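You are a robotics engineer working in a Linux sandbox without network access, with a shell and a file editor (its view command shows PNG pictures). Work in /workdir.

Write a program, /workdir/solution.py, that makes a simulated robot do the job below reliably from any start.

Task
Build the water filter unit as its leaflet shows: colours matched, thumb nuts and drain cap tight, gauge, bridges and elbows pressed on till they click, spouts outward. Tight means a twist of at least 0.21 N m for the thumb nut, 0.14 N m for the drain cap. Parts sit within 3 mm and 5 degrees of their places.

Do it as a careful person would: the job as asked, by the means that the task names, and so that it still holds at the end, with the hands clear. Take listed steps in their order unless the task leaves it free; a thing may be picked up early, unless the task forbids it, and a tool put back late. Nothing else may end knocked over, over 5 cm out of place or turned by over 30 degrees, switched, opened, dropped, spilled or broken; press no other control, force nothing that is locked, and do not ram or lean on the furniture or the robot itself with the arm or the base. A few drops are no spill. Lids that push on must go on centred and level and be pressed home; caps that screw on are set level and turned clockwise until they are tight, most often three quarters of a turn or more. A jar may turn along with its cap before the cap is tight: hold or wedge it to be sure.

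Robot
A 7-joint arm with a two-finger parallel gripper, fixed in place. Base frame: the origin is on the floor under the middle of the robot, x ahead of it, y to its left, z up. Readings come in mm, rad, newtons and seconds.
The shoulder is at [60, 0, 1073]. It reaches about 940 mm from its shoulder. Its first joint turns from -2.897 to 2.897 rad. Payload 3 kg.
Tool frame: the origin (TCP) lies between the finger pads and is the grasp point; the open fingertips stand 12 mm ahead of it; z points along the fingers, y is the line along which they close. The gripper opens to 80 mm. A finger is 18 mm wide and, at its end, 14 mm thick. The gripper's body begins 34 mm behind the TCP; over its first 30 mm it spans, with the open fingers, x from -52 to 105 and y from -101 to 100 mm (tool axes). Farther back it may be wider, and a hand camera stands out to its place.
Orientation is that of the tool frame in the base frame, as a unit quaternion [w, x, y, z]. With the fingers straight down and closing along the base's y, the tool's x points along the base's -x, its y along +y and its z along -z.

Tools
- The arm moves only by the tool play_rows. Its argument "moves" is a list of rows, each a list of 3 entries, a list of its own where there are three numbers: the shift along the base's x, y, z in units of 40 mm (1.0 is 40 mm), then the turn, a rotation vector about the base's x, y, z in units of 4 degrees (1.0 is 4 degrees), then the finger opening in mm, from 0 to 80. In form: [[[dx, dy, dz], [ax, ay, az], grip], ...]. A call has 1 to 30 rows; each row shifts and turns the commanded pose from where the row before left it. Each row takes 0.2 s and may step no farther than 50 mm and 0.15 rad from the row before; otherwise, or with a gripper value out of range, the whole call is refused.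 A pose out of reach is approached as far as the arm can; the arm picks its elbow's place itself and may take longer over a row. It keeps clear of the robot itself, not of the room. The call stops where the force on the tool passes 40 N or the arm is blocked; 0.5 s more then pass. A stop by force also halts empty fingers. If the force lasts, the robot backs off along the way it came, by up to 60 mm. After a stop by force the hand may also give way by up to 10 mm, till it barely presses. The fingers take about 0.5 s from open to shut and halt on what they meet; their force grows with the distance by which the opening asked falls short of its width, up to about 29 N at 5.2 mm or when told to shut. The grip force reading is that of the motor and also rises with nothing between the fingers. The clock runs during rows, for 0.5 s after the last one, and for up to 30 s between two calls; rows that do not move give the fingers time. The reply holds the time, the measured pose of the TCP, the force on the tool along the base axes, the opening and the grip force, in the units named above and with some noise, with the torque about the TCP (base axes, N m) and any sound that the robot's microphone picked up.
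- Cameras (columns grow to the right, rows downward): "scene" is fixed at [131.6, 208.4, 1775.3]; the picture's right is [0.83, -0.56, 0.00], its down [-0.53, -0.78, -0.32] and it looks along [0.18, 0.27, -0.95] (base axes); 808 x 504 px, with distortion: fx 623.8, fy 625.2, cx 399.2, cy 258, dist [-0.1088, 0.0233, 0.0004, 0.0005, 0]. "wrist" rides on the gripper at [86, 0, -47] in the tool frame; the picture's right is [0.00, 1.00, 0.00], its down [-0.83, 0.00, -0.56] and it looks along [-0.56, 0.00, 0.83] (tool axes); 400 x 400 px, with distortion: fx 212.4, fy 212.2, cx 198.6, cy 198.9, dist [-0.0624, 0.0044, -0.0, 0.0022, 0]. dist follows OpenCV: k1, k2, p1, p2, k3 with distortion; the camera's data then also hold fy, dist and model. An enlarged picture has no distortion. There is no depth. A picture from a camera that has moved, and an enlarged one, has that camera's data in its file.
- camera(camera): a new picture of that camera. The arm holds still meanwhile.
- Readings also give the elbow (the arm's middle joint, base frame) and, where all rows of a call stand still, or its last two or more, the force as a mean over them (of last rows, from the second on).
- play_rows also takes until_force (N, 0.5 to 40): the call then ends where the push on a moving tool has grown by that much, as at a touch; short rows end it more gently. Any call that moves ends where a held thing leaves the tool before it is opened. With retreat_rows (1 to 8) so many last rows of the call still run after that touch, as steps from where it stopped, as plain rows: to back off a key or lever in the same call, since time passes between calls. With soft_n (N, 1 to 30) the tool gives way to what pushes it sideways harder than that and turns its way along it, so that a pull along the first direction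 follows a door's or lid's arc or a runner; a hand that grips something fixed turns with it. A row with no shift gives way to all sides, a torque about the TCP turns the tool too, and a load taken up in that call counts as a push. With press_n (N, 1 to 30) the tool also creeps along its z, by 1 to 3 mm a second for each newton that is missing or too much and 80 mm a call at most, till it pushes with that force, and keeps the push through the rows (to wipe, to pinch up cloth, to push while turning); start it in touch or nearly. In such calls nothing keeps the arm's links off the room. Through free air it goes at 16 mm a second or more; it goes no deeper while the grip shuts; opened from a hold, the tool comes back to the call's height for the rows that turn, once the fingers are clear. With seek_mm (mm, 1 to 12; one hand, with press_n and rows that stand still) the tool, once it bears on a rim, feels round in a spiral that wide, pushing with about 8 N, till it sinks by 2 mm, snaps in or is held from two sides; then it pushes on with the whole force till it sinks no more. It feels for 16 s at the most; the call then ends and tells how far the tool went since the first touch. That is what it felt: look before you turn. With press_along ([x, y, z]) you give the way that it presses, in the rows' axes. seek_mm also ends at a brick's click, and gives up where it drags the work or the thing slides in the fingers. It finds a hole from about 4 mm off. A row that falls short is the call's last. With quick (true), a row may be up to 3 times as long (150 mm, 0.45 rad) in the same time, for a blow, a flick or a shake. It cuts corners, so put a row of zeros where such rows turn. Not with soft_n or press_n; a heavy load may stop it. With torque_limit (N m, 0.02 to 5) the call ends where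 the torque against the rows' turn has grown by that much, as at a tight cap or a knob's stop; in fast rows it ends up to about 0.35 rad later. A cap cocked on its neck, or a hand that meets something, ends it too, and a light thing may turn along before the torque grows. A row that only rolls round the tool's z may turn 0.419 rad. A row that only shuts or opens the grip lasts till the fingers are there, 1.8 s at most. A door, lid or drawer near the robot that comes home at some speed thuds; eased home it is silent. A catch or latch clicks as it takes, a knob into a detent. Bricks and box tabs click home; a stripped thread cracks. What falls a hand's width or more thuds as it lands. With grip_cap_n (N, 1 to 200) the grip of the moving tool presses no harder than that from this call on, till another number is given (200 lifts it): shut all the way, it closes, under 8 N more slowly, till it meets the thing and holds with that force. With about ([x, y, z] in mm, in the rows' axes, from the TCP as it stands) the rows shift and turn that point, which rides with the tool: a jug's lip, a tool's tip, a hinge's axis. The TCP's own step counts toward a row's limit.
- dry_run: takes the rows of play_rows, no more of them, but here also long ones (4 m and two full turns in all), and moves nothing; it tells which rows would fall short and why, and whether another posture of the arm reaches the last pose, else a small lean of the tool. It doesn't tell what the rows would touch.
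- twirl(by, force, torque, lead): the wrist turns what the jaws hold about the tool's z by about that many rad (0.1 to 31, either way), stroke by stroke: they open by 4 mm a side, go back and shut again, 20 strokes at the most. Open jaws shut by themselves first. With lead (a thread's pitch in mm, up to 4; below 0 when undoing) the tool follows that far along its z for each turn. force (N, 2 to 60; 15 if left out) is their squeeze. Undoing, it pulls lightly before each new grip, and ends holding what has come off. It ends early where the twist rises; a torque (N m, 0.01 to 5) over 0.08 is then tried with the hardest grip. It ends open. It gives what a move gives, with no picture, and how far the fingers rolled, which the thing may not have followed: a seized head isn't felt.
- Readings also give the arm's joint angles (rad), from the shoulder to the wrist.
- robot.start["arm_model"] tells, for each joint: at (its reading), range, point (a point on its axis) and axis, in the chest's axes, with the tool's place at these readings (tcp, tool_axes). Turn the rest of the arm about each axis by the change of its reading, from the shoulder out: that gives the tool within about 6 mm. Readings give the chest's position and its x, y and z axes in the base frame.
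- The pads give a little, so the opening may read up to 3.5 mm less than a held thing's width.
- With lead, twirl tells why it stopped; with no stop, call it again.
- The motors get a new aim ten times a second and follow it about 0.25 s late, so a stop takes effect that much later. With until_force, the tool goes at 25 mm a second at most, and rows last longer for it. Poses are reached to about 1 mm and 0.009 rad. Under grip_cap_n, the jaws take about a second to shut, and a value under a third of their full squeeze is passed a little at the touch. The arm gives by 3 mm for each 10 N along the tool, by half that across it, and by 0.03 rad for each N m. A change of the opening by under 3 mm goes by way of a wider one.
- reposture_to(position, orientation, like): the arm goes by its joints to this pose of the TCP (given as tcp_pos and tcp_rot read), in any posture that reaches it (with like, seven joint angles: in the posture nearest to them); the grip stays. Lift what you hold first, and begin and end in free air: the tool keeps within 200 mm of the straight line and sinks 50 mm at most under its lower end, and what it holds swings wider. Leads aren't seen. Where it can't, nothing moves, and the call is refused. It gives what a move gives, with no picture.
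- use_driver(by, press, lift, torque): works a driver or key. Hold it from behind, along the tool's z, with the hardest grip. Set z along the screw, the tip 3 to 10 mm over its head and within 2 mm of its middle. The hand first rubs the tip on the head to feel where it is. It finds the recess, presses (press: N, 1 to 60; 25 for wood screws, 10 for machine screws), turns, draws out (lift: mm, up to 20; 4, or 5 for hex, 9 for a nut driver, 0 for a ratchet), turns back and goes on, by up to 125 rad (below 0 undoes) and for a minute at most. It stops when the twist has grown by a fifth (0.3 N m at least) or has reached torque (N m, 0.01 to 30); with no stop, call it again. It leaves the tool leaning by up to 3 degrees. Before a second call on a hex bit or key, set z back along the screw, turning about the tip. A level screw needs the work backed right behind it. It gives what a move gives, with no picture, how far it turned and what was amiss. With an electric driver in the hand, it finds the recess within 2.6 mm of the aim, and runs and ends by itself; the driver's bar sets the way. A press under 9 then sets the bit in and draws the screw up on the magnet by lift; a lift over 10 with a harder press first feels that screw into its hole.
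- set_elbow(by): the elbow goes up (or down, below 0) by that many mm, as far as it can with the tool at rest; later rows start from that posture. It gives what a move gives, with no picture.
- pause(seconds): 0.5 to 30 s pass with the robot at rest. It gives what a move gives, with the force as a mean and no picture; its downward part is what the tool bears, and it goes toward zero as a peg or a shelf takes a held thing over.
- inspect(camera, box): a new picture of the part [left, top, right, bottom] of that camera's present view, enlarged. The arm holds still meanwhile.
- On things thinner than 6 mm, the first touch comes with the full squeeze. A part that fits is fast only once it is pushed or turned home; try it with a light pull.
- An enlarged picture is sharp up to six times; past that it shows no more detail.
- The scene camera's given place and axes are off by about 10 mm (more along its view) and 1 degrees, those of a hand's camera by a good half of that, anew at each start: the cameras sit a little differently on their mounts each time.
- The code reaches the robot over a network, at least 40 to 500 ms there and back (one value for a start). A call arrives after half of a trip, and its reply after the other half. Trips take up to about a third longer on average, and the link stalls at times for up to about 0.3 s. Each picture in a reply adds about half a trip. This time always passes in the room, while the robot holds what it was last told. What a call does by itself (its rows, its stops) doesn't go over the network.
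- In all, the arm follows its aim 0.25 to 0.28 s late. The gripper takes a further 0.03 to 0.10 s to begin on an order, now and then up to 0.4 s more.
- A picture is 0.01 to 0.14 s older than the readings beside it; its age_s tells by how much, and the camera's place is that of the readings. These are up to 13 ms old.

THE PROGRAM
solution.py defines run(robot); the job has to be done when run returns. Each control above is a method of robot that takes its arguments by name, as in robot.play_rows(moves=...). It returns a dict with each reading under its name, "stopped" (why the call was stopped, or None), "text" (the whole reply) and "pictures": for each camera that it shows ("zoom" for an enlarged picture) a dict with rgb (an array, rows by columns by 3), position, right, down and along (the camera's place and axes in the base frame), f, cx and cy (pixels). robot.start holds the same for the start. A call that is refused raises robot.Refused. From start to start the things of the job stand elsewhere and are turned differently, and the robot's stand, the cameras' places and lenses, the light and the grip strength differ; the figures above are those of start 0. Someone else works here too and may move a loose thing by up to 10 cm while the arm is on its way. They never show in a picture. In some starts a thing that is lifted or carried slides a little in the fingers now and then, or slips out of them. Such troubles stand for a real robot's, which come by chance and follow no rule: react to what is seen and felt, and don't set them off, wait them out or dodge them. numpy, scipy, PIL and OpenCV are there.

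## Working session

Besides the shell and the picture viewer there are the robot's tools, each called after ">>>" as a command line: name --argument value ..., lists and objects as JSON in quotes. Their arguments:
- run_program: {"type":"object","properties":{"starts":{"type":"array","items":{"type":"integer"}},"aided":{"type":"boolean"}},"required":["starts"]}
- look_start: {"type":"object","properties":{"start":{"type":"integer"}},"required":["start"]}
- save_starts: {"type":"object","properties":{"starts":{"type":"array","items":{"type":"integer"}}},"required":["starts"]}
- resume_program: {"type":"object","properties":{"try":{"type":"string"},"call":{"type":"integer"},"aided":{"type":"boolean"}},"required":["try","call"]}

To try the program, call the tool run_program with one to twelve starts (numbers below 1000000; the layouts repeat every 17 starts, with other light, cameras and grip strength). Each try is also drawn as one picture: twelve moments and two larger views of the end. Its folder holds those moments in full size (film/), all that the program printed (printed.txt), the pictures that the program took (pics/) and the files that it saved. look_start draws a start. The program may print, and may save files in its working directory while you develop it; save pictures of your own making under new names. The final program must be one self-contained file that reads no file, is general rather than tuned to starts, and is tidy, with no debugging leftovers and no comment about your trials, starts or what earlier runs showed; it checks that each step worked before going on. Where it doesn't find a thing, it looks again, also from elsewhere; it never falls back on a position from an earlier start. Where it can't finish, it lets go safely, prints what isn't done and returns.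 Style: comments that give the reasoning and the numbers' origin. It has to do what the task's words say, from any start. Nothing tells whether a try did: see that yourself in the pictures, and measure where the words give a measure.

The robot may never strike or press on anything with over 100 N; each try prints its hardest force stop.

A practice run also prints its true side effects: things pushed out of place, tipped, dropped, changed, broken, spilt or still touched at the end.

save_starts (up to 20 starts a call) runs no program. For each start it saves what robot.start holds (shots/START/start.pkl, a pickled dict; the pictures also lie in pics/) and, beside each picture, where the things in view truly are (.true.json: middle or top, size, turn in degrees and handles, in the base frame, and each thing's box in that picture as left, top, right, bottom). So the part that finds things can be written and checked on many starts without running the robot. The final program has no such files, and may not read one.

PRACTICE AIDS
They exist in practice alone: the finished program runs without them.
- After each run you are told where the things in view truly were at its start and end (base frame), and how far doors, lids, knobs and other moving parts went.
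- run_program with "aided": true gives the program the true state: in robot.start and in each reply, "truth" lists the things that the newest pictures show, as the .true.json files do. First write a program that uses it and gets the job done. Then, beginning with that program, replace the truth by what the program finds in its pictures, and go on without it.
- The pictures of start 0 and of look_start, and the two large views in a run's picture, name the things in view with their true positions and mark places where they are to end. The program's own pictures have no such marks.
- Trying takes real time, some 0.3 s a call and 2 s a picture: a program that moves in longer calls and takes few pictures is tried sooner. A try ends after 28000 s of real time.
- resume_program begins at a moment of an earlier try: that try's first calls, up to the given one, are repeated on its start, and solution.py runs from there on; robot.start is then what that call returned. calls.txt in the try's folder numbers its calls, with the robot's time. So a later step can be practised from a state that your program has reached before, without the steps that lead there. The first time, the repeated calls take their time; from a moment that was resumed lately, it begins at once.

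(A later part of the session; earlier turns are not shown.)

View /workdir/dev/t1.png

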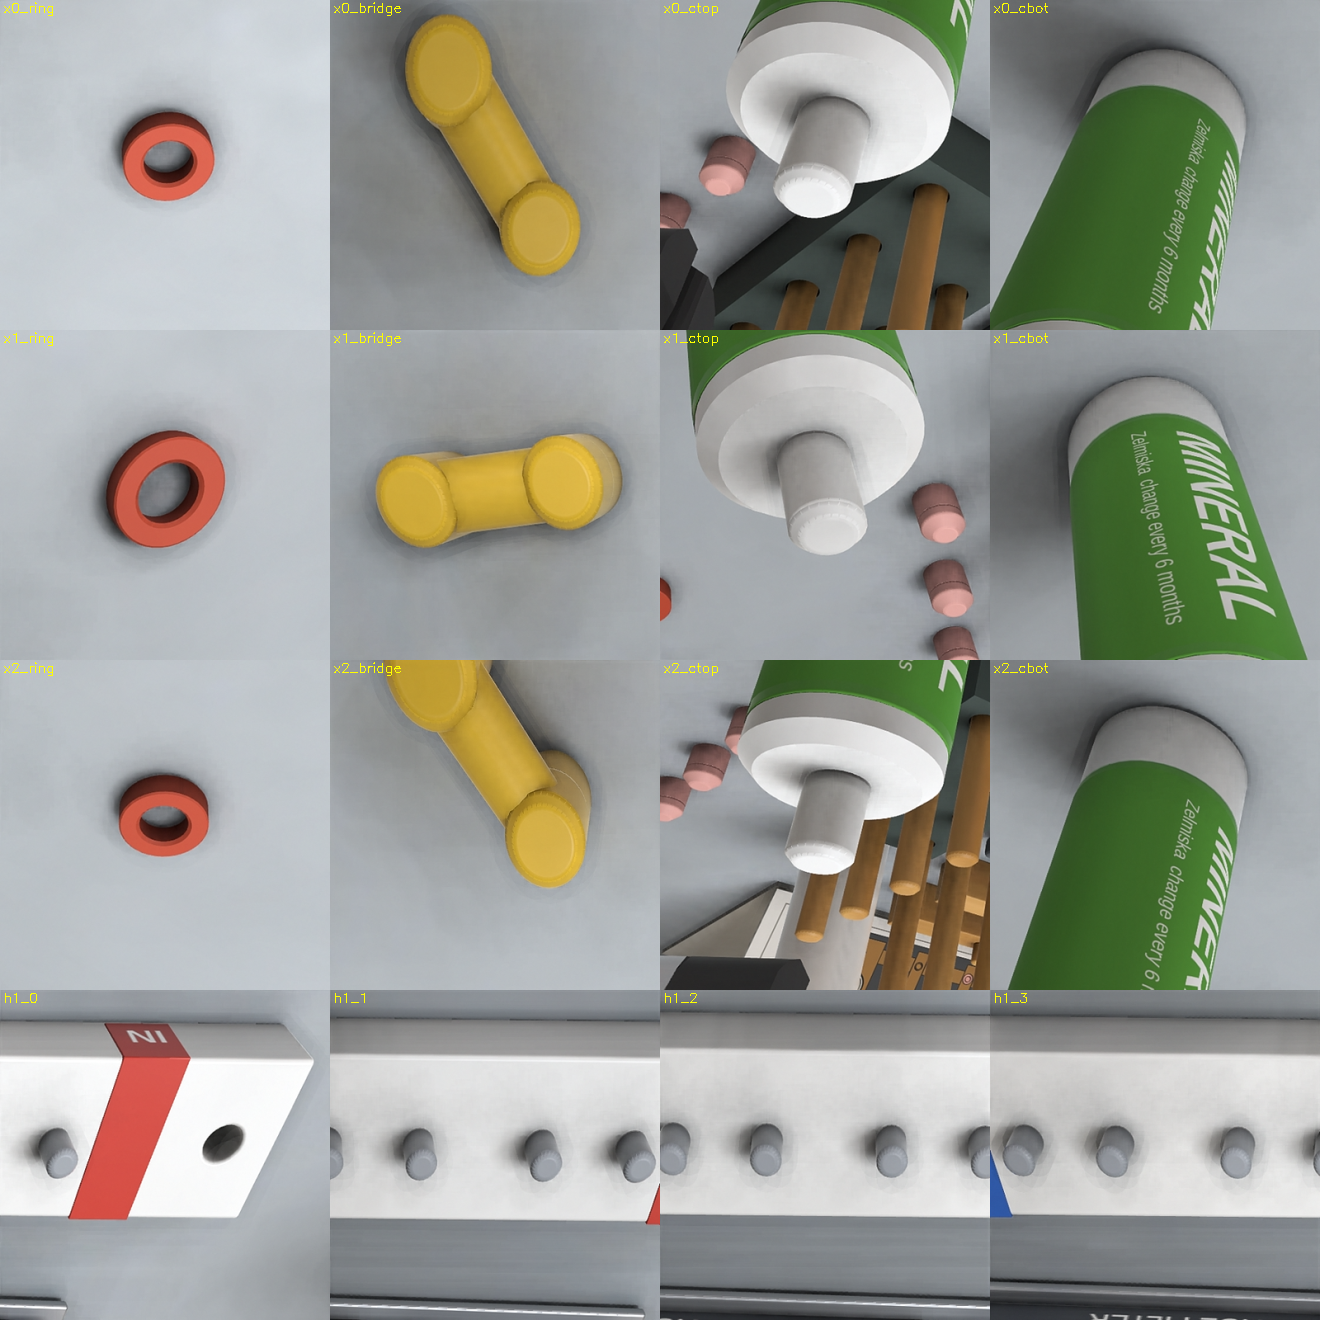

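View /workdir/dev/t.png

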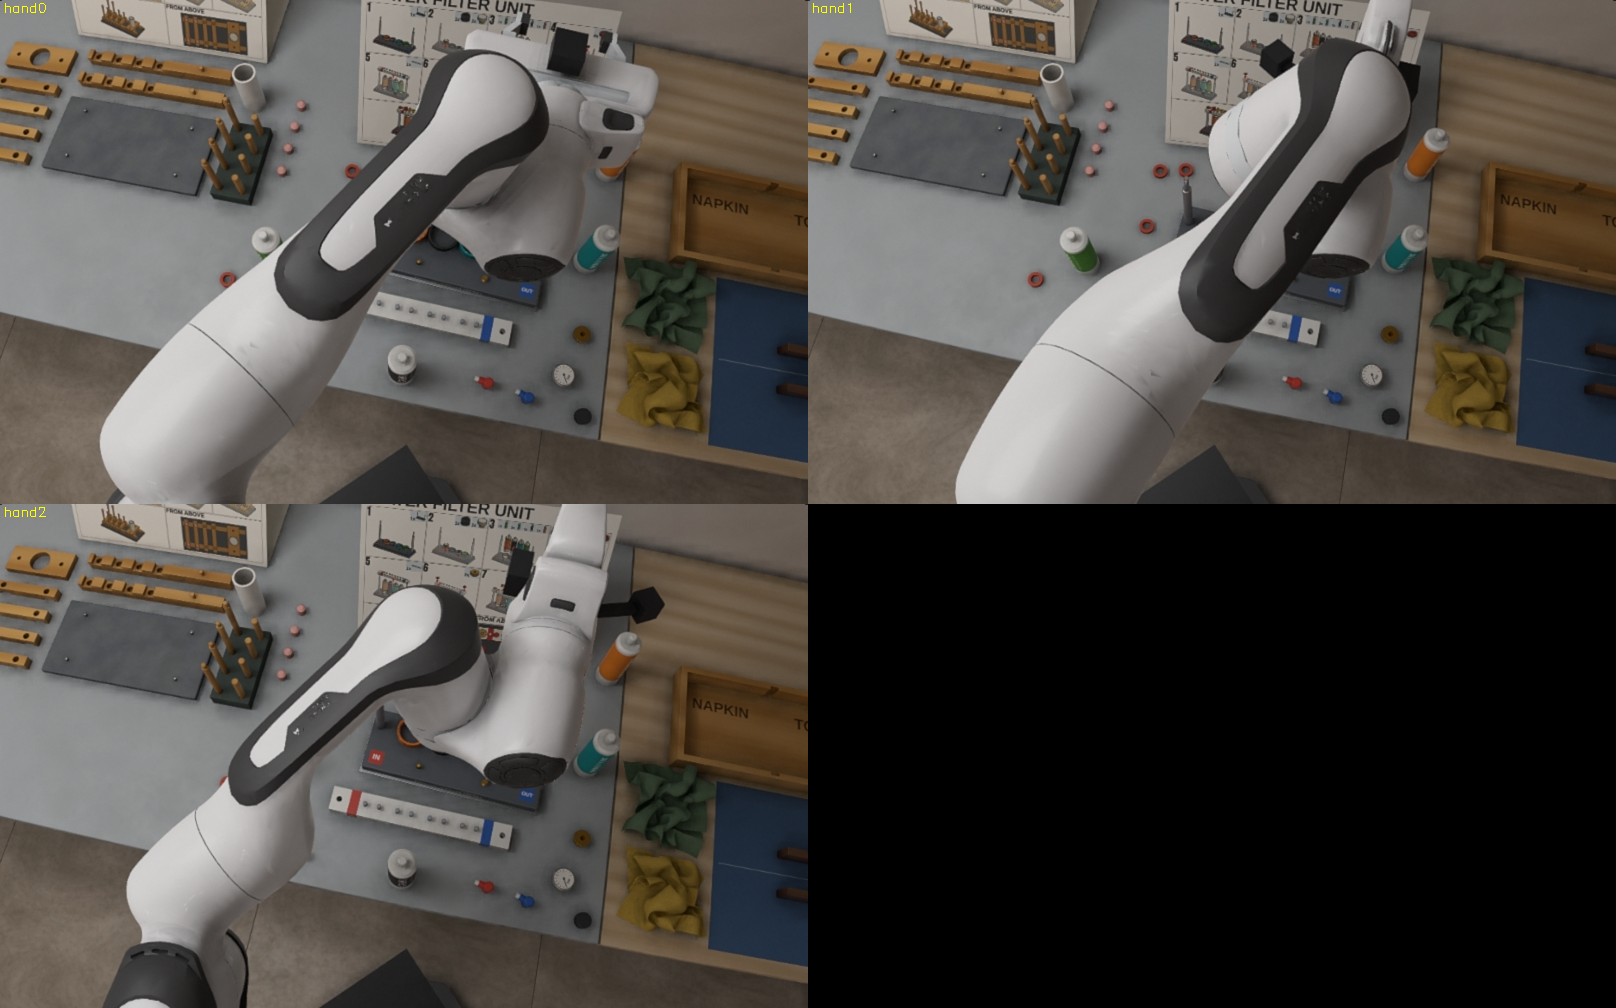

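```bash
mkdir -p /workdir/src; cd /workdir; cat > src/00_head.py <<'EOF'
"""Builds the water filter unit in the leaflet's order."""
import itertools
from dataclasses import dataclass, field

import cv2
import numpy as np
from scipy.ndimage import gaussian_filter1d
from scipy.optimize import least_squares
from scipy.spatial import ConvexHull
from scipy.spatial.transform import Rotation

# Lengths are in mm, angles in rad and forces in N, unless a name says otherwise.
UP = np.array([0.0, 0.0, 1.0])
DEG = np.pi / 180


# ---------------------------------------------------------------- poses

def unit(v):
    return np.asarray(v, float) / np.linalg.norm(v)


def wrap(angle, period=2 * np.pi):
    return (angle + period / 2) % period - period / 2


def turn(rotvec):
    return Rotation.from_rotvec(rotvec).as_matrix()


def rotvec(matrix):
    return Rotation.from_matrix(matrix).as_rotvec()


class Pose:
    """A rigid placement: pose(points) maps points, pose @ other chains placements."""

    def __init__(self, p=(0, 0, 0), R=None):
        self.p = np.array(p, float)
        self.R = np.eye(3) if R is None else np.array(R, float)

    @staticmethod
    def flat(x, y, z, yaw=0.0):
        return Pose((x, y, z), turn(yaw * UP))

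    def __call__(self, points):
        return np.asarray(points, float) @ self.R.T + self.p

    def __matmul__(self, other):
        return Pose(self(other.p), self.R @ other.R)

    def inv(self):
        return Pose(-self.p @ self.R, self.R.T)

    def shifted(self, by):
        return Pose(self.p + by, self.R)

    def nudged(self, six):
        """Shifted and turned along and about its own axes."""
        return self @ Pose(six[:3], turn(six[3:6]))

    @property
    def yaw(self):
        return np.arctan2(self.R[1, 0], self.R[0, 0])

    @property
    def tilt(self):
        return np.arccos(np.clip(self.R[2, 2], -1, 1))


EOF
cat > src/10_vision.py <<'EOF'
# ---------------------------------------------------------------- pictures

class View:
    """A picture and the camera that took it; fix corrects the camera's given place."""

    def __init__(self, picture, fix=None):
        self.rgb = np.ascontiguousarray(picture["rgb"])
        axes = np.array([picture[k] for k in ("right", "down", "along")], float).T
        u, _, vt = np.linalg.svd(axes)
        self.given = Pose(picture["position"], u @ vt)
        self.pose = self.given if fix is None else self.given.nudged(fix)
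        self.f = np.array([picture["f"], picture.get("fy", picture["f"])], float)
        self.c = np.array([picture["cx"], picture["cy"]], float)
        self.dist = np.array(picture.get("dist", np.zeros(5)), float)
        self.size = np.array(self.rgb.shape[1::-1])
        self.smooth = cv2.GaussianBlur(self.rgb.astype(np.float32), (0, 0), 0.8)
        self.gain = np.ones(3, np.float32)

    def distort(self, xy):
        k1, k2, p1, p2, k3 = self.dist
        x, y = xy[..., 0], xy[..., 1]
        # The lens polynomial holds only inside the picture, so it is frozen beyond.
        r2 = np.minimum(x * x + y * y, 2.5)
        k = 1 + r2 * (k1 + r2 * (k2 + r2 * k3))
        return np.stack([x * k + 2 * p1 * x * y + p2 * (r2 + 2 * x * x),
                         y * k + p1 * (r2 + 2 * y * y) + 2 * p2 * x * y], -1)

    def project(self, points, pose=None):
        pose = pose or self.pose
        q = (np.asarray(points, float) - pose.p) @ pose.R
        xy = q[..., :2] / np.maximum(q[..., 2:], 1.0)
        return (self.distort(xy) if self.dist.any() else xy) * self.f + self.c

    def rays(self, uv):
        want = (np.asarray(uv, float) - self.c) / self.f
        xy = want.copy()
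        for _ in range(8 if self.dist.any() else 0):
            xy += want - self.distort(xy)
        return np.concatenate([xy, np.ones_like(xy[..., :1])], -1) @ self.pose.R.T

    def on_level(self, uv, z):
        """Where the rays of these pixels meet the level z."""
        d = self.rays(uv)
        return self.pose.p + d * (z - self.pose.p[2]) / np.minimum(d[..., 2:], -1e-3)

    def inside(self, uv, margin=0):
        return np.all((uv >= margin) & (uv <= self.size - 1 - margin), axis=-1)

    def px_per_mm(self, point):
        return self.f[0] / max((point - self.pose.p) @ self.pose.R[:, 2], 20.0)

    def sample(self, uv):
        """White-balanced colours at the pixels uv (rows by columns by 2)."""
        uv = np.asarray(uv, np.float32)
        return self.gain * cv2.remap(self.smooth, uv[..., 0], uv[..., 1], cv2.INTER_LINEAR,
                                     borderMode=cv2.BORDER_REPLICATE)


def ramp(x, zero, one):
    return np.clip((x - zero) / (one - zero), 0, 1)


# Middle and half width of each paint's hue (degrees), and the least saturation.
HUES = {"red": (3, 15, 0.42), "orange": (26, 13, 0.45), "brass": (40, 14, 0.45),
        "yellow": (46, 13, 0.45), "green": (100, 30, 0.35), "teal": (180, 22, 0.4),
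        "blue": (220, 20, 0.45)}


def likeness(rgb, colour, grey=128.0):
    """From 0 to 1, how much pixels look like a paint; grey is the bench's brightness."""
    hsv = cv2.cvtColor(np.asarray(rgb, np.float32) / 255, cv2.COLOR_RGB2HSV)
    hue, sat, value = hsv[..., 0], hsv[..., 1], hsv[..., 2] * 255
    if colour == "black":
        return ramp(value / grey, 0.62, 0.42) * ramp(sat, 0.5, 0.35)
    if colour == "white":
        return ramp(value / grey, 1.08, 1.25) * ramp(sat, 0.25, 0.15)
    middle, half, least = HUES[colour]
    return (ramp(np.abs(wrap(hue - middle, 360)), half + 4, half - 2)
            * ramp(sat, least - 0.12, least + 0.08) * ramp(value, 12, 28))


# ---------------------------------------------------------------- shapes

class Solid:
    """A convex piece of a thing, given by its corners. Colour None only hides others."""

    def __init__(self, points, colour):
        self.points = np.asarray(points, float)
        self.colour = colour
        self.faces = np.unique(ConvexHull(self.points).equations.round(6), axis=0)

    def placed(self, pose, hide=False):
        other = object.__new__(Solid)
        other.points, other.colour = pose(self.points), None if hide else self.colour
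        normals = self.faces[:, :3] @ pose.R.T
        other.faces = np.column_stack([normals, self.faces[:, 3] - normals @ pose.p])
        return other

    def depth(self, eye, rays):
        """How far each ray runs till it enters this solid; inf where it misses."""
        slope = rays @ self.faces[:, :3].T
        with np.errstate(divide="ignore", invalid="ignore"):
            t = -(self.faces[:, :3] @ eye + self.faces[:, 3]) / slope
        enter = np.where(slope < 0, t, 0).max(axis=1)
        leave = np.where(slope > 0, t, np.inf).min(axis=1)
        return np.where(enter < leave, enter, np.inf)


def lathe(profile, colour, at=(0, 0, 0), along_x=False):
    """A turned solid from (height, radius) pairs, upright or lying along x."""
    a = np.arange(40) * 2 * np.pi / 40
    points = np.vstack([np.column_stack([r * np.cos(a), r * np.sin(a), np.full(40, h)])
                        for h, r in profile])
    return Solid((points[:, [2, 0, 1]] if along_x else points) + at, colour)


def block(xs, ys, zs, colour):
    return Solid(list(itertools.product(xs, ys, zs)), colour)


def placed(solids, pose, hide=False):
    return [s.placed(pose, hide) for s in solids]


def front_solid(view, solids, uv):
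    """The index of the solid seen at each pixel; len(solids) where there is none."""
    rays = view.rays(uv)
    depths = [s.depth(view.pose.p, rays) for s in solids] + [np.full(len(uv), 1e9)]
    return np.argmin(depths, axis=0)


def outline(view, solids, paints, spacing=5.0):
    """Visible points on the borders of the painted areas.

    Gives the points in space, the normals in the picture (out of the paint) and the paints.
    """
    points, normals, owner = [], [], []
    for i, solid in enumerate(solids):
        if solid.colour is None:
            continue
        uv = view.project(solid.points)
        ring = cv2.convexHull(uv.astype(np.float32), returnPoints=False).ravel()
        ring = np.append(ring, ring[0])
        sides = np.diff(uv[ring], axis=0)
        lengths = np.linalg.norm(sides, axis=1) + 1e-9
        run = np.append(0, np.cumsum(lengths))
        at = np.linspace(0, run[-1], int(np.clip(run[-1] / spacing, 24, 220)), endpoint=False)
        at += at[1] / 2
        k = np.searchsorted(run, at) - 1
        share = ((at - run[k]) / lengths[k])[:, None]
        points.append(solid.points[ring[k]] * (1 - share) + solid.points[ring[k + 1]] * share)
        normal = sides[k][:, ::-1] * [1, -1] / lengths[k][:, None]
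        normals.append(normal * np.sign(np.sum(normal * (uv[ring[k]] - uv.mean(0)), 1))[:, None])
        owner.append(np.full(len(k), i))
    points, normals, owner = np.vstack(points), np.vstack(normals), np.concatenate(owner)
    uv = view.project(points)
    colours = np.array([s.colour or "hidden" for s in solids] + ["beyond"])
    inner = front_solid(view, solids, uv - 0.7 * normals)
    within, without = colours[inner], colours[front_solid(view, solids, uv + 1.5 * normals)]
    painted = np.isin(within, paints)
    keep = ((inner == owner) & (within != without) & (without != "hidden")
            & (painted | np.isin(without, paints)) & view.inside(uv, 4))
    normals = np.where(painted[:, None], normals, -normals)
    return points[keep], normals[keep], np.where(painted, within, without)[keep]


def find_edges(view, uv, normals, paints, reach):
    """Searches along each normal for the paint's end: the offsets (px) and which were found."""
    side = 3
    steps = np.arange(-reach - side, reach + side + 1)
    where = uv[:, None] + normals[:, None] * steps[:, None]
    rgb = view.sample(where)
    like = np.zeros(rgb.shape[:2])
    for paint in set(paints):
        like[paints == paint] = likeness(rgb[paints == paint], paint, view.grey)
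    total = np.cumsum(np.pad(like, ((0, 0), (1, 0))), axis=1)
    k = np.arange(side, len(steps) - side)
    drop = (total[:, k] - total[:, k - side] - total[:, k + side + 1] + total[:, k + 1]) / side
    drop *= view.inside(where[:, k], 2)
    best = np.argmax(drop * (1 - 0.4 * np.abs(steps[k]) / (reach + 1)), axis=1)
    rows = np.arange(len(uv))
    # The steepest change of colour nearby is the edge itself, whatever the thresholds.
    slope = np.linalg.norm(gaussian_filter1d(rgb, 0.8, axis=1, order=1), axis=2)
    near = k[best][:, None] + np.arange(-2, 3)
    peak = near[rows, np.argmax(slope[rows[:, None], near], axis=1)]
    a, b, c = slope[rows, peak - 1], slope[rows, peak], slope[rows, peak + 1]
    fine = np.clip(0.5 * (c - a) / np.maximum(2 * b - a - c, 1e-6), -0.7, 0.7)
    return steps[peak] + fine, drop[rows, best] > 0.4


def fit(views, solids, paints, pose_of, start, prior, reaches=(5, 2.5, 1.2, 0.8), hiders=(),
        camera_of=None):
    """Moves a thing until its outline lies on the pictures' edges.

    pose_of(x) places the thing, prior holds the spread of each number in x about start,
    and reaches are the search widths in mm. With camera_of(view, x) the cameras move too.
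    Gives x and the share of the outline that lies on an edge.
    """
    start = np.array(start, float)
    x, share = start.copy(), 0.0
    for reach in reaches:
        pose, marks, total = pose_of(x), [], 0
        scene = placed(solids, pose)
        for view in views:
            if camera_of:
                view.pose = camera_of(view, x)
            points, normals, colours = outline(view, scene + list(hiders) + view.hiders, paints)
            if len(points) < 6:
                continue
            scale = view.px_per_mm(points.mean(0))
            uv = view.project(points)
            offsets, found = find_edges(view, uv, normals, colours, int(max(reach * scale, 3)))
            total += len(points)
            marks.append((view, pose.inv()(points[found]), normals[found],
                          (uv + normals * offsets[:, None])[found], max(1.0, 0.25 * scale)))
        if sum(len(m[1]) for m in marks) < 10:
            return x, 0.0

        def misses(x):
            """Distances from outline to edge, in units of a pixel or 0.25 mm, the larger."""
            pose = pose_of(x)
            return np.concatenate([
                np.sum((view.project(pose(points), camera_of and camera_of(view, x)) - edge)
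                       * normals, axis=1) / grain for view, points, normals, edge, grain in marks])

        for width in (4 * reach + 1, 2 * reach + 1, reach + 0.5):
            miss = misses(x)
            slopes = np.column_stack([(misses(x + d) - miss) / d.sum()
                                      for d in np.diag(np.minimum(prior, 1) * 1e-3)])
            # Cauchy weights drop stray edges; neighbouring points are far from independent.
            weight = 0.3 / (1 + (miss / width) ** 2) ** 2
            normal = slopes.T * weight @ slopes + np.diag(1 / np.square(prior))
            x = x - np.linalg.solve(normal, slopes.T @ (weight * miss) + (x - start) / np.square(prior))
        share = np.sum(np.abs(misses(x)) < 2) / total
    if camera_of:
        for view in views:
            view.pose = camera_of(view, x)
    return x, share


EOF
python3 - <<'EOF'
import re
s=open('/workdir/src/10_vision.py').read()
s=s.replace("""        self.gain = np.ones(3, np.float32)
""","""        self.gain = np.ones(3, np.float32)
        self.grey = 128.0
        self.hiders = []
""")
open('/workdir/src/10_vision.py','w').write(s)
EOF
cat > dev/lib.py <<'EOF'
import glob, pickle, re, json, sys
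for f in sorted(glob.glob('/workdir/src/*.py')): exec(compile(open(f).read(),f,'exec'))
np.set_printoptions(precision=2,suppress=True,linewidth=170)
def draw(view,solids,paints=None,k=1,tag=''):
    im=cv2.resize(view.rgb[...,::-1],None,fx=k,fy=k,interpolation=cv2.INTER_CUBIC)
    paints=paints or list({s.colour for s in solids if s.colour})
    try:
        P,N,C=outline(view,solids,paints)
        for u in view.project(P): cv2.circle(im,tuple(int(round(((a+.5)*k-.5)*16)) for a in u),14,(255,0,255),-1,cv2.LINE_AA,4)
    except ValueError: pass
    cv2.putText(im,tag,(3,12),0,.45,(0,255,255),1)
    return im
def tile(ims,cols,out='/workdir/dev/t.png',size=None):
    if size: ims=[cv2.resize(i,None,fx=size/max(i.shape[:2]),fy=size/max(i.shape[:2]),interpolation=cv2.INTER_AREA) for i in ims]
    h=max(i.shape[0] for i in ims); w=max(i.shape[1] for i in ims)
    rows=-(-len(ims)//cols); W=np.zeros((rows*h,cols*w,3),np.uint8)
    for i,im in enumerate(ims): W[i//cols*h:i//cols*h+im.shape[0],i%cols*w:i%cols*w+im.shape[1]]=im
    cv2.imwrite(out,W)
def load(run,pat,fix=None):
    out=[]
    for e in pickle.load(open(glob.glob(f'/workdir/runs/{run}*/log.pkl')[0],'rb')):
        if re.search(pat,e['tag']):
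            v=View(e['pic'],fix); v.tag=e['tag']; v.state=e.get('state'); out.append(v)
    return out
EOF
cat > dev/cal0.py <<'EOF'
from lib import *
vs=load('005','v._(in|out)')+load('004','v[0-3]_(in|out)')
# corners by blob
obs=[]
for v in vs:
    col='red' if v.tag.endswith('in') else 'blue'
    m=(likeness(v.smooth,col)>.5).astype(np.uint8)
    cs,_=cv2.findContours(m,cv2.RETR_EXTERNAL,cv2.CHAIN_APPROX_NONE)
    best=None
    for c in cs:
        if cv2.contourArea(c)<500 or c.min()<2 or c.max()>397: continue
        P=v.on_level(c[:,0].astype(float),762)
        (cx,cy),(w,h),a=cv2.minAreaRect(P[:,:2].astype(np.float32))
        if abs(w-h)<3 and cv2.contourArea(P[:,:2].astype(np.float32))>.88*w*h: print(v.tag,Pose.flat(412,435,0,-48*DEG).inv()([cx,cy,0]),w,h); obs.append(v)
EOF
cd dev; python3 cal0.py
```

```text
v0_in [-133.9  -36.3    0. ] 23.96388816833496 24.310331344604492
v0_out [135.19 -37.82   0.  ] 24.021106719970703 24.1865177154541
v1_in [-131.31  -34.72    0.  ] 23.948650360107422 23.84931755065918
v1_out [137.55 -35.76   0.  ] 24.255416870117188 24.2333927154541
v2_in [-135.81  -35.39    0.  ] 24.21359634399414 24.204280853271484
v2_out [132.   -36.74   0.  ] 24.19510269165039 24.14711570739746
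v3_in [-129.63  -33.52    0.  ] 23.826208114624023 23.501585006713867
v4_in [-134.19  -35.95    0.  ] 24.13803482055664 24.311494827270508
v4_out [135.47 -37.63   0.  ] 23.93168067932129 24.231306076049805
v5_out [132.31 -34.66   0.  ] 24.297897338867188 23.851633071899414
v6_in [-133.81  -35.22    0.  ] 23.933277130126953 24.4219913482666
v6_out [135.02 -36.9    0.  ] 24.297672271728516 24.21927833557129
v7_in [-133.54  -36.73    0.  ] 23.839296340942383 24.3553409576416
v7_out [135.42 -38.59   0.  ] 24.232666015625 24.277551651000977
v8_in [-129.34  -33.05    0.  ] 23.923561096191406 23.84970474243164
v8_out [139.59 -33.96   0.  ] 24.30389404296875 24.301183700561523
v9_in [-131.6   -30.25    0.  ] 23.839950561523438 23.669269561767578
v9_out [138.   -31.63   0.  ] 24.38182830810547 24.457233428955078
v0_in [-133.91  -36.17    0.  ] 24.05040740966797 24.260318756103516
v0_out [135.33 -37.63   0.  ] 24.215456008911133 24.214155197143555
v1_in [-131.39  -34.66    0.  ] 23.809436798095703 23.816043853759766
v1_out [137.35 -35.72   0.  ] 24.177339553833008 24.184642791748047
v2_in [-135.73  -35.3     0.  ] 24.164730072021484 24.150800704956055
v2_out [131.94 -36.6    0.  ] 24.1936092376709 24.152585983276367
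v3_in [-130.23  -33.27    0.  ] 23.703550338745117 23.50078582763672
```

```bash
cd /workdir/dev; cat > cal0.py <<'EOF'
from lib import *
vs=load('005','v._(in|out)')+load('004','v[0-3]_(in|out)')
def labels(a,b,w,z): return [block((s*a-w,s*a+w),(b-w,b+w),(z-.05,z),c) for s,c in((-1,'red'),(1,'blue'))]
S=labels(134,-36,12,22)
x,sh=fit(vs,S,['red','blue'],lambda x:Pose.flat(x[6],x[7],x[8],x[9]).nudged([0,0,0,x[10],x[11],0]),[0]*6+[412,435,740,-48*DEG,0,0],np.array([6,6,6,.02,.02,.02,5,5,5,.05,.01,.01]),(8,5,2.5,1.2,.8,.8),camera_of=lambda v,x:v.given.nudged(x[:6]))
print(x,np.degrees(x[[3,4,5,9,10,11]]),sh)
B=Pose.flat(x[6],x[7],x[8],x[9])
# per label free fits
for i in (0,1):
  for v in vs:
    y,sh=fit([v],S[i:i+1],['red','blue'],lambda y:B.nudged([y[0],y[1],0,0,0,0]),[0,0],np.array([3,3.]))
    if sh>.8: print(v.tag,y,round(sh,2),end=' | ')
  y,sh=fit([v for v in vs if v.tag.endswith(('in','out')[i])],S[i:i+1],['red','blue'],lambda y:B.nudged([y[0],y[1],y[2],0,0,0]),[0,0,0],np.array([3,3.,3])); print('\nall',y,sh)
pickle.dump(x,open('fix0.pkl','wb'))
EOF
time python3 cal0.py
```

```text
[  1.58   2.23  -1.06  -0.01  -0.    -0.01 413.76 435.42 744.06  -0.84  -0.01  -0.  ] [ -0.39  -0.19  -0.35 -48.04  -0.57  -0.05] 0.9890710382513661
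v0_in [-0.1   0.07] 1.0 | v1_in [-0.35  0.32] 1.0 | v2_in [0.02 0.2 ] 1.0 | v3_in [0.13 0.17] 1.0 | v4_in [-0.41  0.39] 1.0 | v5_in [-0.35  0.27] 1.0 | v6_in [-0.07  0.4 ] 1.0 | v7_in [-0.14  0.32] 1.0 | v8_in [-0.2   0.28] 1.0 | v9_in [-0.29  0.16] 1.0 | v0_in [-0.09  0.2 ] 1.0 | v1_in [-0.42  0.31] 1.0 | v2_in [0.1  0.28] 0.99 | v3_in [-0.54  0.4 ] 1.0 | 
all [-0.01  0.22  0.25] 1.0
v0_out [0.04 0.15] 1.0 | v1_out [-0.13  0.29] 1.0 | v2_out [0.56 0.17] 1.0 | v3_out [0.36 0.18] 1.0 | v4_out [0.32 0.36] 1.0 | v5_out [0.17 0.3 ] 1.0 | v6_out [0.33 0.56] 1.0 | v7_out [-0.07  0.47] 1.0 | v8_out [0.06 0.46] 1.0 | v9_out [0.24 0.15] 1.0 | v0_out [0.17 0.38] 1.0 | v1_out [-0.33  0.3 ] 1.0 | v2_out [0.51 0.29] 1.0 | v3_out [0.1  0.25] 1.0 | 
all [-0.02  0.22  0.46] 0.9845111326234269
real	0m3.776s
user	0m3.599s
sys	0m0.337s
```

```bash
cd /workdir/dev; cat > cal1.py <<'EOF'
from lib import *
x=pickle.load(open('fix0.pkl','rb'))
vs=load('005','v._(in|out)',x[:6])+load('004','v[0-3]_(in|out)',x[:6])
def labels(a,b,w,z): return [block((s*a-w,s*a+w),(b-w,b+w),(z-.05,z),c) for s,c in((-1,'red'),(1,'blue'))]
S=labels(134,-36,12,22); B=Pose.flat(x[6],x[7]+.2,x[8]+.3,x[9])
M=[]
for v in vs:
    P,N,C=outline(v,placed(S,B),['red','blue']); uv=v.project(P); o,f=find_edges(v,uv,N,C,5)
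    M.append((v,B.inv()(P[f]),N[f],(uv+N*o[:,None])[f],v.px_per_mm(P.mean(0))))
def res(y,mask):
    y=y*mask; out=[]
    for v,P,N,E,s in M:
        c=np.column_stack([np.sign(P[:,0])*134,np.full(len(P),-36),P[:,2]])
        Q=c+(P-c)*(1+y[10])+np.outer(np.sign(P[:,0]),[y[11],0,0])
        uv=v.project(B.nudged([y[6],y[7],y[8],0,y[15],y[9]])(Q),v.given.nudged(x[:6]+y[:6]))
        xy=(uv-v.c)/v.f
        uv=xy*(1+y[12]+y[13]*(xy**2).sum(1,keepdims=True))*[1,1+y[14]]*v.f+v.c
        out.append(((uv-E)*N).sum(1)/s)
    return out
for free in ([],[10,11],[10,11,12],[10,11,12,13,14,15]):
    mask=np.zeros(16); mask[:10]=1; mask[free]=1
    r=least_squares(lambda y:np.concatenate(res(y,mask)),np.zeros(16),loss='soft_l1',f_scale=.3,x_scale=[1,1,1,.01,.01,.01,1,1,1,.01,.01,1,.01,.01,.01,.01])
    y=r.x*mask; print(free,np.std(r.fun).round(3),(x[:6]+y[:6])*[1,1,1,57.3,57.3,57.3],B.p+y[6:9],(y[10:]*[12,1,100,100,100,57.3]))
    print(np.array([np.std(a) for a in res(y,mask)]))
    if free==[10,11]: pickle.dump((x[:6]+y[:6],B.nudged([y[6],y[7],y[8],0,0,y[9]]).p,x[9]+y[9]),open('fix1.pkl','wb'))
EOF
time python3 cal1.py
```

```text
[] 0.143 [ 1.35  2.12 -1.05 -0.41 -0.15 -0.34] [413.89 435.71 744.39] [0. 0. 0. 0. 0. 0.]
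[0.18 0.2  0.1  0.08 0.05 0.13 0.27 0.13 0.17 0.09 0.12 0.07 0.09 0.1  0.06 0.19 0.07 0.1  0.05 0.12 0.11 0.04 0.12 0.24 0.1  0.09 0.2  0.04]
[10, 11] 0.132 [ 1.3   1.97 -0.79 -0.43 -0.14 -0.34] [413.88 435.68 744.59] [-0.13 -0.2   0.    0.    0.    0.  ]
[0.18 0.2  0.13 0.08 0.04 0.09 0.25 0.1  0.16 0.1  0.09 0.05 0.1  0.1  0.06 0.15 0.08 0.05 0.07 0.14 0.11 0.04 0.14 0.17 0.07 0.08 0.21 0.06]
[10, 11, 12] 0.132 [ 1.3   2.03 -0.5  -0.42 -0.14 -0.34] [413.88 435.67 744.63] [-0.13 -0.21 -0.11  0.    0.    0.  ]
[0.18 0.2  0.12 0.09 0.04 0.1  0.27 0.09 0.16 0.1  0.08 0.05 0.1  0.09 0.08 0.13 0.08 0.06 0.06 0.14 0.11 0.03 0.13 0.18 0.08 0.08 0.2  0.08]
[10, 11, 12, 13, 14, 15] 0.125 [ 1.52  2.39 -1.35 -0.36 -0.18 -0.35] [413.86 435.67 744.57] [-0.12 -0.14  0.07  0.36 -0.05 -0.07]
[0.17 0.2  0.11 0.09 0.03 0.06 0.23 0.08 0.17 0.11 0.08 0.11 0.1  0.08 0.05 0.14 0.06 0.08 0.09 0.11 0.1  0.03 0.13 0.13 0.08 0.07 0.23 0.09]
real	0m6.127s
user	0m9.345s
sys	0m0.304s
```

```bash
cd /workdir/dev; cat >> lib.py <<'EOF'
def shape_fit(views,make,x0,reaches=(2,1.2,.8,.5),paints=None,prior=3.0,label=''):
    """make(x)->placed solids; gradient edges where the paint isn't a known one."""
    x0=np.array(x0,float); x=x0.copy()
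    for reach in reaches:
        S=make(x); M=[]
        for v in views:
            try: P,N,C=outline(v,S,paints or list({s.colour for s in S if s.colour}))
            except ValueError: continue
            if len(P)<5: continue
            uv=v.project(P); sc=v.px_per_mm(P.mean(0)); R=int(max(2,reach*sc))
            own=np.argmin([np.abs((P@s.faces[:,:3].T+s.faces[:,3]).max(1))+np.array([abs(cv2.pointPolygonTest(h,tuple(map(float,u)),True)) for u in uv]) for s in S for h in [cv2.convexHull(v.project(s.points).astype(np.float32))]],axis=0)
            st=np.arange(-R-3,R+4); rgb=v.sample(uv[:,None]+N[:,None]*st[:,None])
            g=np.linalg.norm(gaussian_filter1d(rgb,.8,axis=1,order=1),axis=2)
            k=np.argmax(g[:,3:-3]*(1-.4*abs(st[3:-3])/R),1)+3; r=np.arange(len(k))
            a,b,c=g[r,k-1],g[r,k],g[r,k+1]; o=st[k]+np.clip(.5*(c-a)/np.maximum(2*b-a-c,1e-6),-.7,.7); f=b>2.5
            kn=np.isin(C,list(HUES))
            if kn.any(): o[kn],f[kn]=find_edges(v,uv[kn],N[kn],C[kn],R)
            M.append((v,own[f],(uv+N*o[:,None])[f],sc))
        def res(x):
            S=make(x); out=[]
            for v,own,E,sc in M:
                H=[cv2.convexHull(v.project(s.points).astype(np.float32)) for s in S]
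                out+=[cv2.pointPolygonTest(H[i],(float(e[0]),float(e[1])),True)/sc for i,e in zip(own,E)]
            return np.array(out)
        for it in range(3):
            r=res(x); J=np.column_stack([(res(x+d)-r)/.05 for d in np.eye(len(x))*.05])
            w=1/(1+(r/(reach*.4))**2)**2/.15**2*.2
            H=J.T*w@J+np.eye(len(x))/prior**2
            x=x-np.linalg.solve(H,J.T@(w*r)+(x-x0)/prior**2)
    print(label,x,'\n     sd',np.sqrt(np.diag(np.linalg.inv(H))),'med',np.median(abs(r)).round(3),len(r))
    return x
EOF
cat > geo1.py <<'EOF'
from lib import *
fix,p,yaw=pickle.load(open('fix1.pkl','rb'))
B=Pose.flat(p[0],p[1],740,yaw).nudged([0,-2,0,0,0,0]); print(B.p,np.degrees(yaw))
ims=[]
def go(pat,make,x0,run='004',pose=B,show=2,**k):
    vs=load(run,pat,fix)
    x=shape_fit(vs,lambda x:placed(make(x),pose),x0,label=pat,**k)
    ims.extend(draw(v,placed(make(x),pose),tag=v.tag) for v in vs[:show])
go('v[0-3]_s0',lambda x:[lathe([(26,x[2]),(x[3],x[2])],'orange',(x[0],x[1],0))],[-81,25,26,42],reaches=(5,3,2,1,.5))
go('v[0-3]_s3',lambda x:[lathe([(26,x[2]),(x[3],x[2])],'green',(x[0],x[1],0))],[81,25,26,42],reaches=(5,3,2,1,.5))
go('v[0-3]_gs',lambda x:[lathe([(26,x[2]),(x[3]-1.5,x[2]),(x[3],x[2]-1.2)],'brass',(x[0],x[1],0))],[-58,-32,4,38],reaches=(5,3,2,1,.5))
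go('v[0-3]_ds',lambda x:[lathe([(26,x[2]),(x[3]-.7,x[2]),(x[3],x[2]-.7)],'brass',(x[0],x[1],0))],[55,-32,5,36],reaches=(5,3,2,1,.5))
for i,s in((0,-1),(1,1)):
  go(f'v[0-3]_p{i}',lambda x:[lathe([(26,x[2]),(x[3],x[2])],'a',(x[0],x[1],0)),lathe([(x[3],x[4]),(x[5]-2,x[4]),(x[5],x[4]-1.3)],'b',(x[0],x[1],0))],[140*s,25,7,165,4,203],reaches=(5,3,2,1,.5))
tile(ims,4,size=380)
EOF
time python3 geo1.py
```

```text
[412.39 434.23 740.  ] -48.031177949830955
v[0-3]_s0 [-83.86  24.06  26.61  42.09] 
     sd [0.03 0.03 0.03 0.09] med 0.081 488
v[0-3]_s3 [83.81 24.   26.64 42.11] 
     sd [0.03 0.03 0.03 0.09] med 0.071 547
v[0-3]_gs [-57.86 -32.85   3.93  37.34] 
     sd [0.1  0.07 0.06 0.33] med 0.118 89
v[0-3]_ds [ 58.09 -33.04   4.59  36.38] 
     sd [0.08 0.08 0.06 0.34] med 0.191 108
v[0-3]_p0 [-141.73   23.89    7.15  164.66    3.96  203.06] 
     sd [0.03 0.03 0.03 0.08 0.02 0.08] med 0.047 554
v[0-3]_p1 [141.8   23.88   7.12 164.69   3.93 203.07] 
     sd [0.03 0.04 0.04 0.09 0.02 0.1 ] med 0.094 440
real	0m5.029s
user	0m4.705s
sys	0m0.342s
```

View /workdir/dev/t.png

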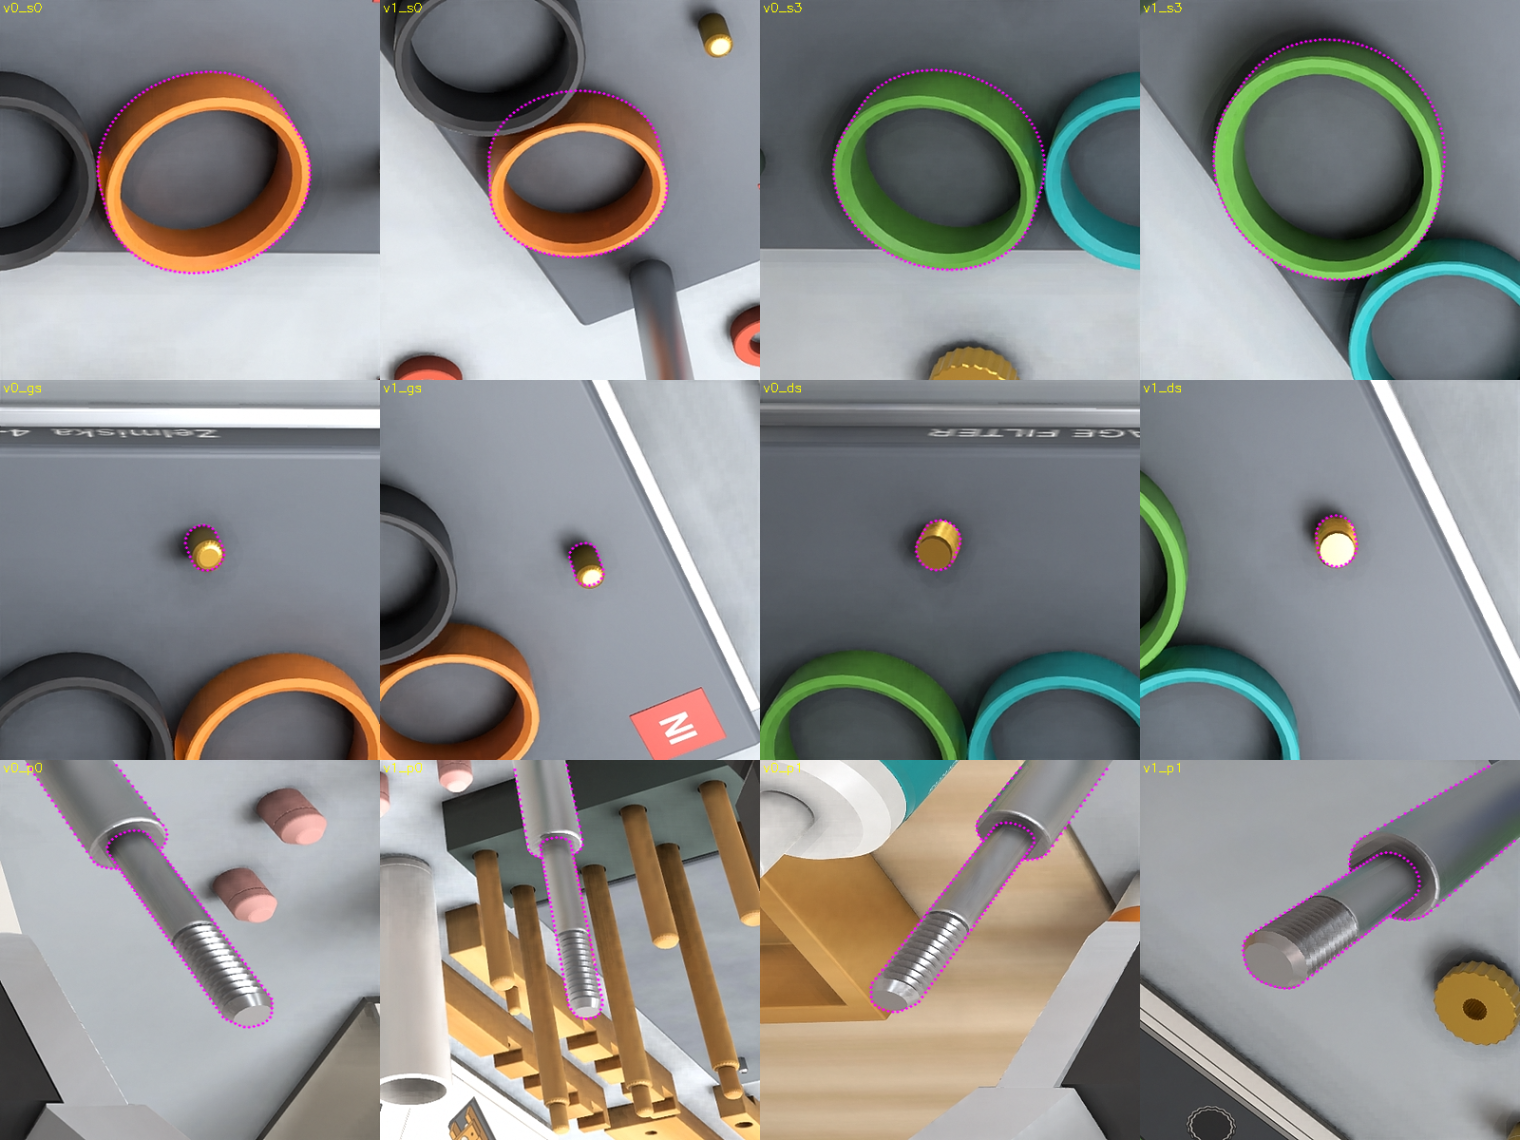

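```bash
cd /workdir/dev; cat > geo2.py <<'EOF'
from lib import *
fix,p,yaw=pickle.load(open('fix1.pkl','rb'))
ims=[]
def go(pat,make,p0,x0,run='005',show=2,**k):
    vs=load(run,pat,fix)
    mk=lambda x:placed(make(x[3:]),Pose.flat(x[0],x[1],740,x[2]*DEG))
    x=shape_fit(vs,mk,list(p0)+list(x0),label=pat,reaches=(4,3,2,1,.6,.5),**k)
    ims.extend(draw(v,mk(x),tag=v.tag) for v in vs[-show:])
go('x._ring',lambda x:[lathe([(0,x[0]),(x[1],x[0])],'red')],[54,622,0],[13.5,8],show=1)
go('x._bridge',lambda x:[lathe([(0,x[0]),(x[1]-1.5,x[0]),(x[1],x[0]-1.5)],'yellow',(s*x[2],0,0)) for s in(-1,1)]+[lathe([(-x[2],x[3]),(x[2],x[3])],'yellow',(0,0,x[4]),True)],[91,452,-54],[8.5,30,16,7,22])
el=lambda c:lambda x:[lathe([(0,x[0]),(x[1]-1.5,x[0]),(x[1],x[0]-1.5)],c),lathe([(0,x[2]),(x[3],x[2])],c,(0,0,x[4]),True),lathe([(x[3],x[5]),(x[6],x[5])],'w',(0,0,x[4]),True)]
go('w._eblue',el('blue'),[369,166,116],[8.5,30,6,20,22,4.5,26])
go('w[01]_ered',el('red'),[328,223,125],[8.5,30,6,20,22,4.5,26],show=1)
go('w._nut',lambda x:[lathe([(x[0],x[1]),(x[2]-.7,x[1]),(x[2],x[1]-.7)],'brass')],[513,199,0],[5,14.7,15])
go('w._cap',lambda x:[lathe([(0,x[0]),(x[1]-1,x[0]),(x[1],x[0]-1)],'k')],[429,90,0],[13.2,18],show=1)
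go('w._gauge',lambda x:[lathe([(x[0],x[1]),(x[2]-2,x[1]),(x[2]-.1,x[3])],'g'),lathe([(x[2]-.1,x[3]),(x[2],x[3])],'w'),lathe([(0,x[4]),(x[0],x[4])],'brass')],[440,163,0],[14,19,28,17,11])
go('x._c(top|bot)',lambda x:[lathe([(0,x[0]),(x[1],x[0])],'w'),lathe([(x[1],x[0]),(x[2],x[0])],'green'),lathe([(x[2],x[0]),(x[3],x[0]),(x[4],x[5])],'w1'),lathe([(x[4],x[6]),(x[7]-2,x[6]),(x[7],x[6]-1.5)],'w2')],[146,598,0],[22,22,118,126,130,18,7,149],show=2)
def head(x): return [block((-x[0],x[0]),(-x[1],x[1]),(0,x[2]),'w')]+[block(sorted((s*x[3],s*x[4])),(-x[1]-.1,x[1]+.1),(0,x[2]+.1),c) for s,c in((-1,'red'),(1,'blue'))]+[lathe([(x[2],x[5]),(x[6]-1.3,x[5]),(x[6],x[5]-1.2)],'g',(s*u,0,0)) for s in(-1,1) for u in x[7:11]]+[lathe([(x[2],x[12]),(x[2]+.05,x[12])],'k',(s*x[11],0,0)) for s in(-1,1)]
go('h[0-2]_',head,[302,382,-46],[156,21,22,108,124,4,34,16,40,72,96,142,4.7],show=10)
tile(ims[:15]+ims[-5:],5,size=320)
EOF
time python3 geo2.py
```

```text
x._ring [ 54.99 621.33  -0.27  13.46   7.39] 
     sd [0.04 0.08 1.99 0.05 0.19] med 0.046 226
x._bridge [ 92.16 451.49 -53.89   8.46  29.56  15.96   6.99  21.76] 
     sd [0.03 0.03 0.09 0.03 0.2  0.04 0.03 0.2 ] med 0.049 402
w._eblue [370.18 164.97 116.41   8.46  29.32   5.88  23.41  21.71   4.08  24.76] 
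     sd [0.05 0.05 0.27 0.04 0.21 0.04 0.11 0.2  0.17 0.18] med 0.091 306
w[01]_ered [329.25 221.34 125.65   8.36  30.39   5.82  16.57  23.29   3.93  22.52] 
     sd [0.07 0.14 0.34 0.09 0.68 0.05 0.18 0.45 0.07 0.2 ] med 0.054 205
w._nut [514.   198.47  -0.12   5.68  14.83  14.74] 
     sd [0.12 0.04 1.93 0.18 0.05 0.17] med 0.147 327
w._cap [430.27  88.96  -1.12  13.33  16.07] 
     sd [0.06 0.05 2.05 0.04 0.18] med 0.176 355
w._gauge [440.18 162.29   0.16   9.08  16.32  28.48  16.48  11.57] 
     sd [0.06 0.03 1.33 0.28 0.12 0.1  0.02 0.1 ] med 0.082 580
x._c(top|bot) [146.53 597.    -0.79  22.24  24.42 120.24 125.6  129.96  18.08   6.94 148.68] 
     sd [0.03 0.04 0.97 0.02 0.1  0.06 0.1  0.08 0.12 0.04 0.09] med 0.098 1262
h[0-2]_ [302.33 381.22 -46.42 155.19  20.74  22.58 108.47 123.64   4.02  34.52  15.99  39.92  71.83  95.85 141.4    4.98] 
     sd [0.01 0.02 0.01 0.07 0.02 0.07 0.35 0.04 0.02 0.09 0.04 0.04 0.04 0.04 0.07 0.04] med 0.132 2461
real	0m31.381s
user	0m30.646s
sys	0m0.747s
```

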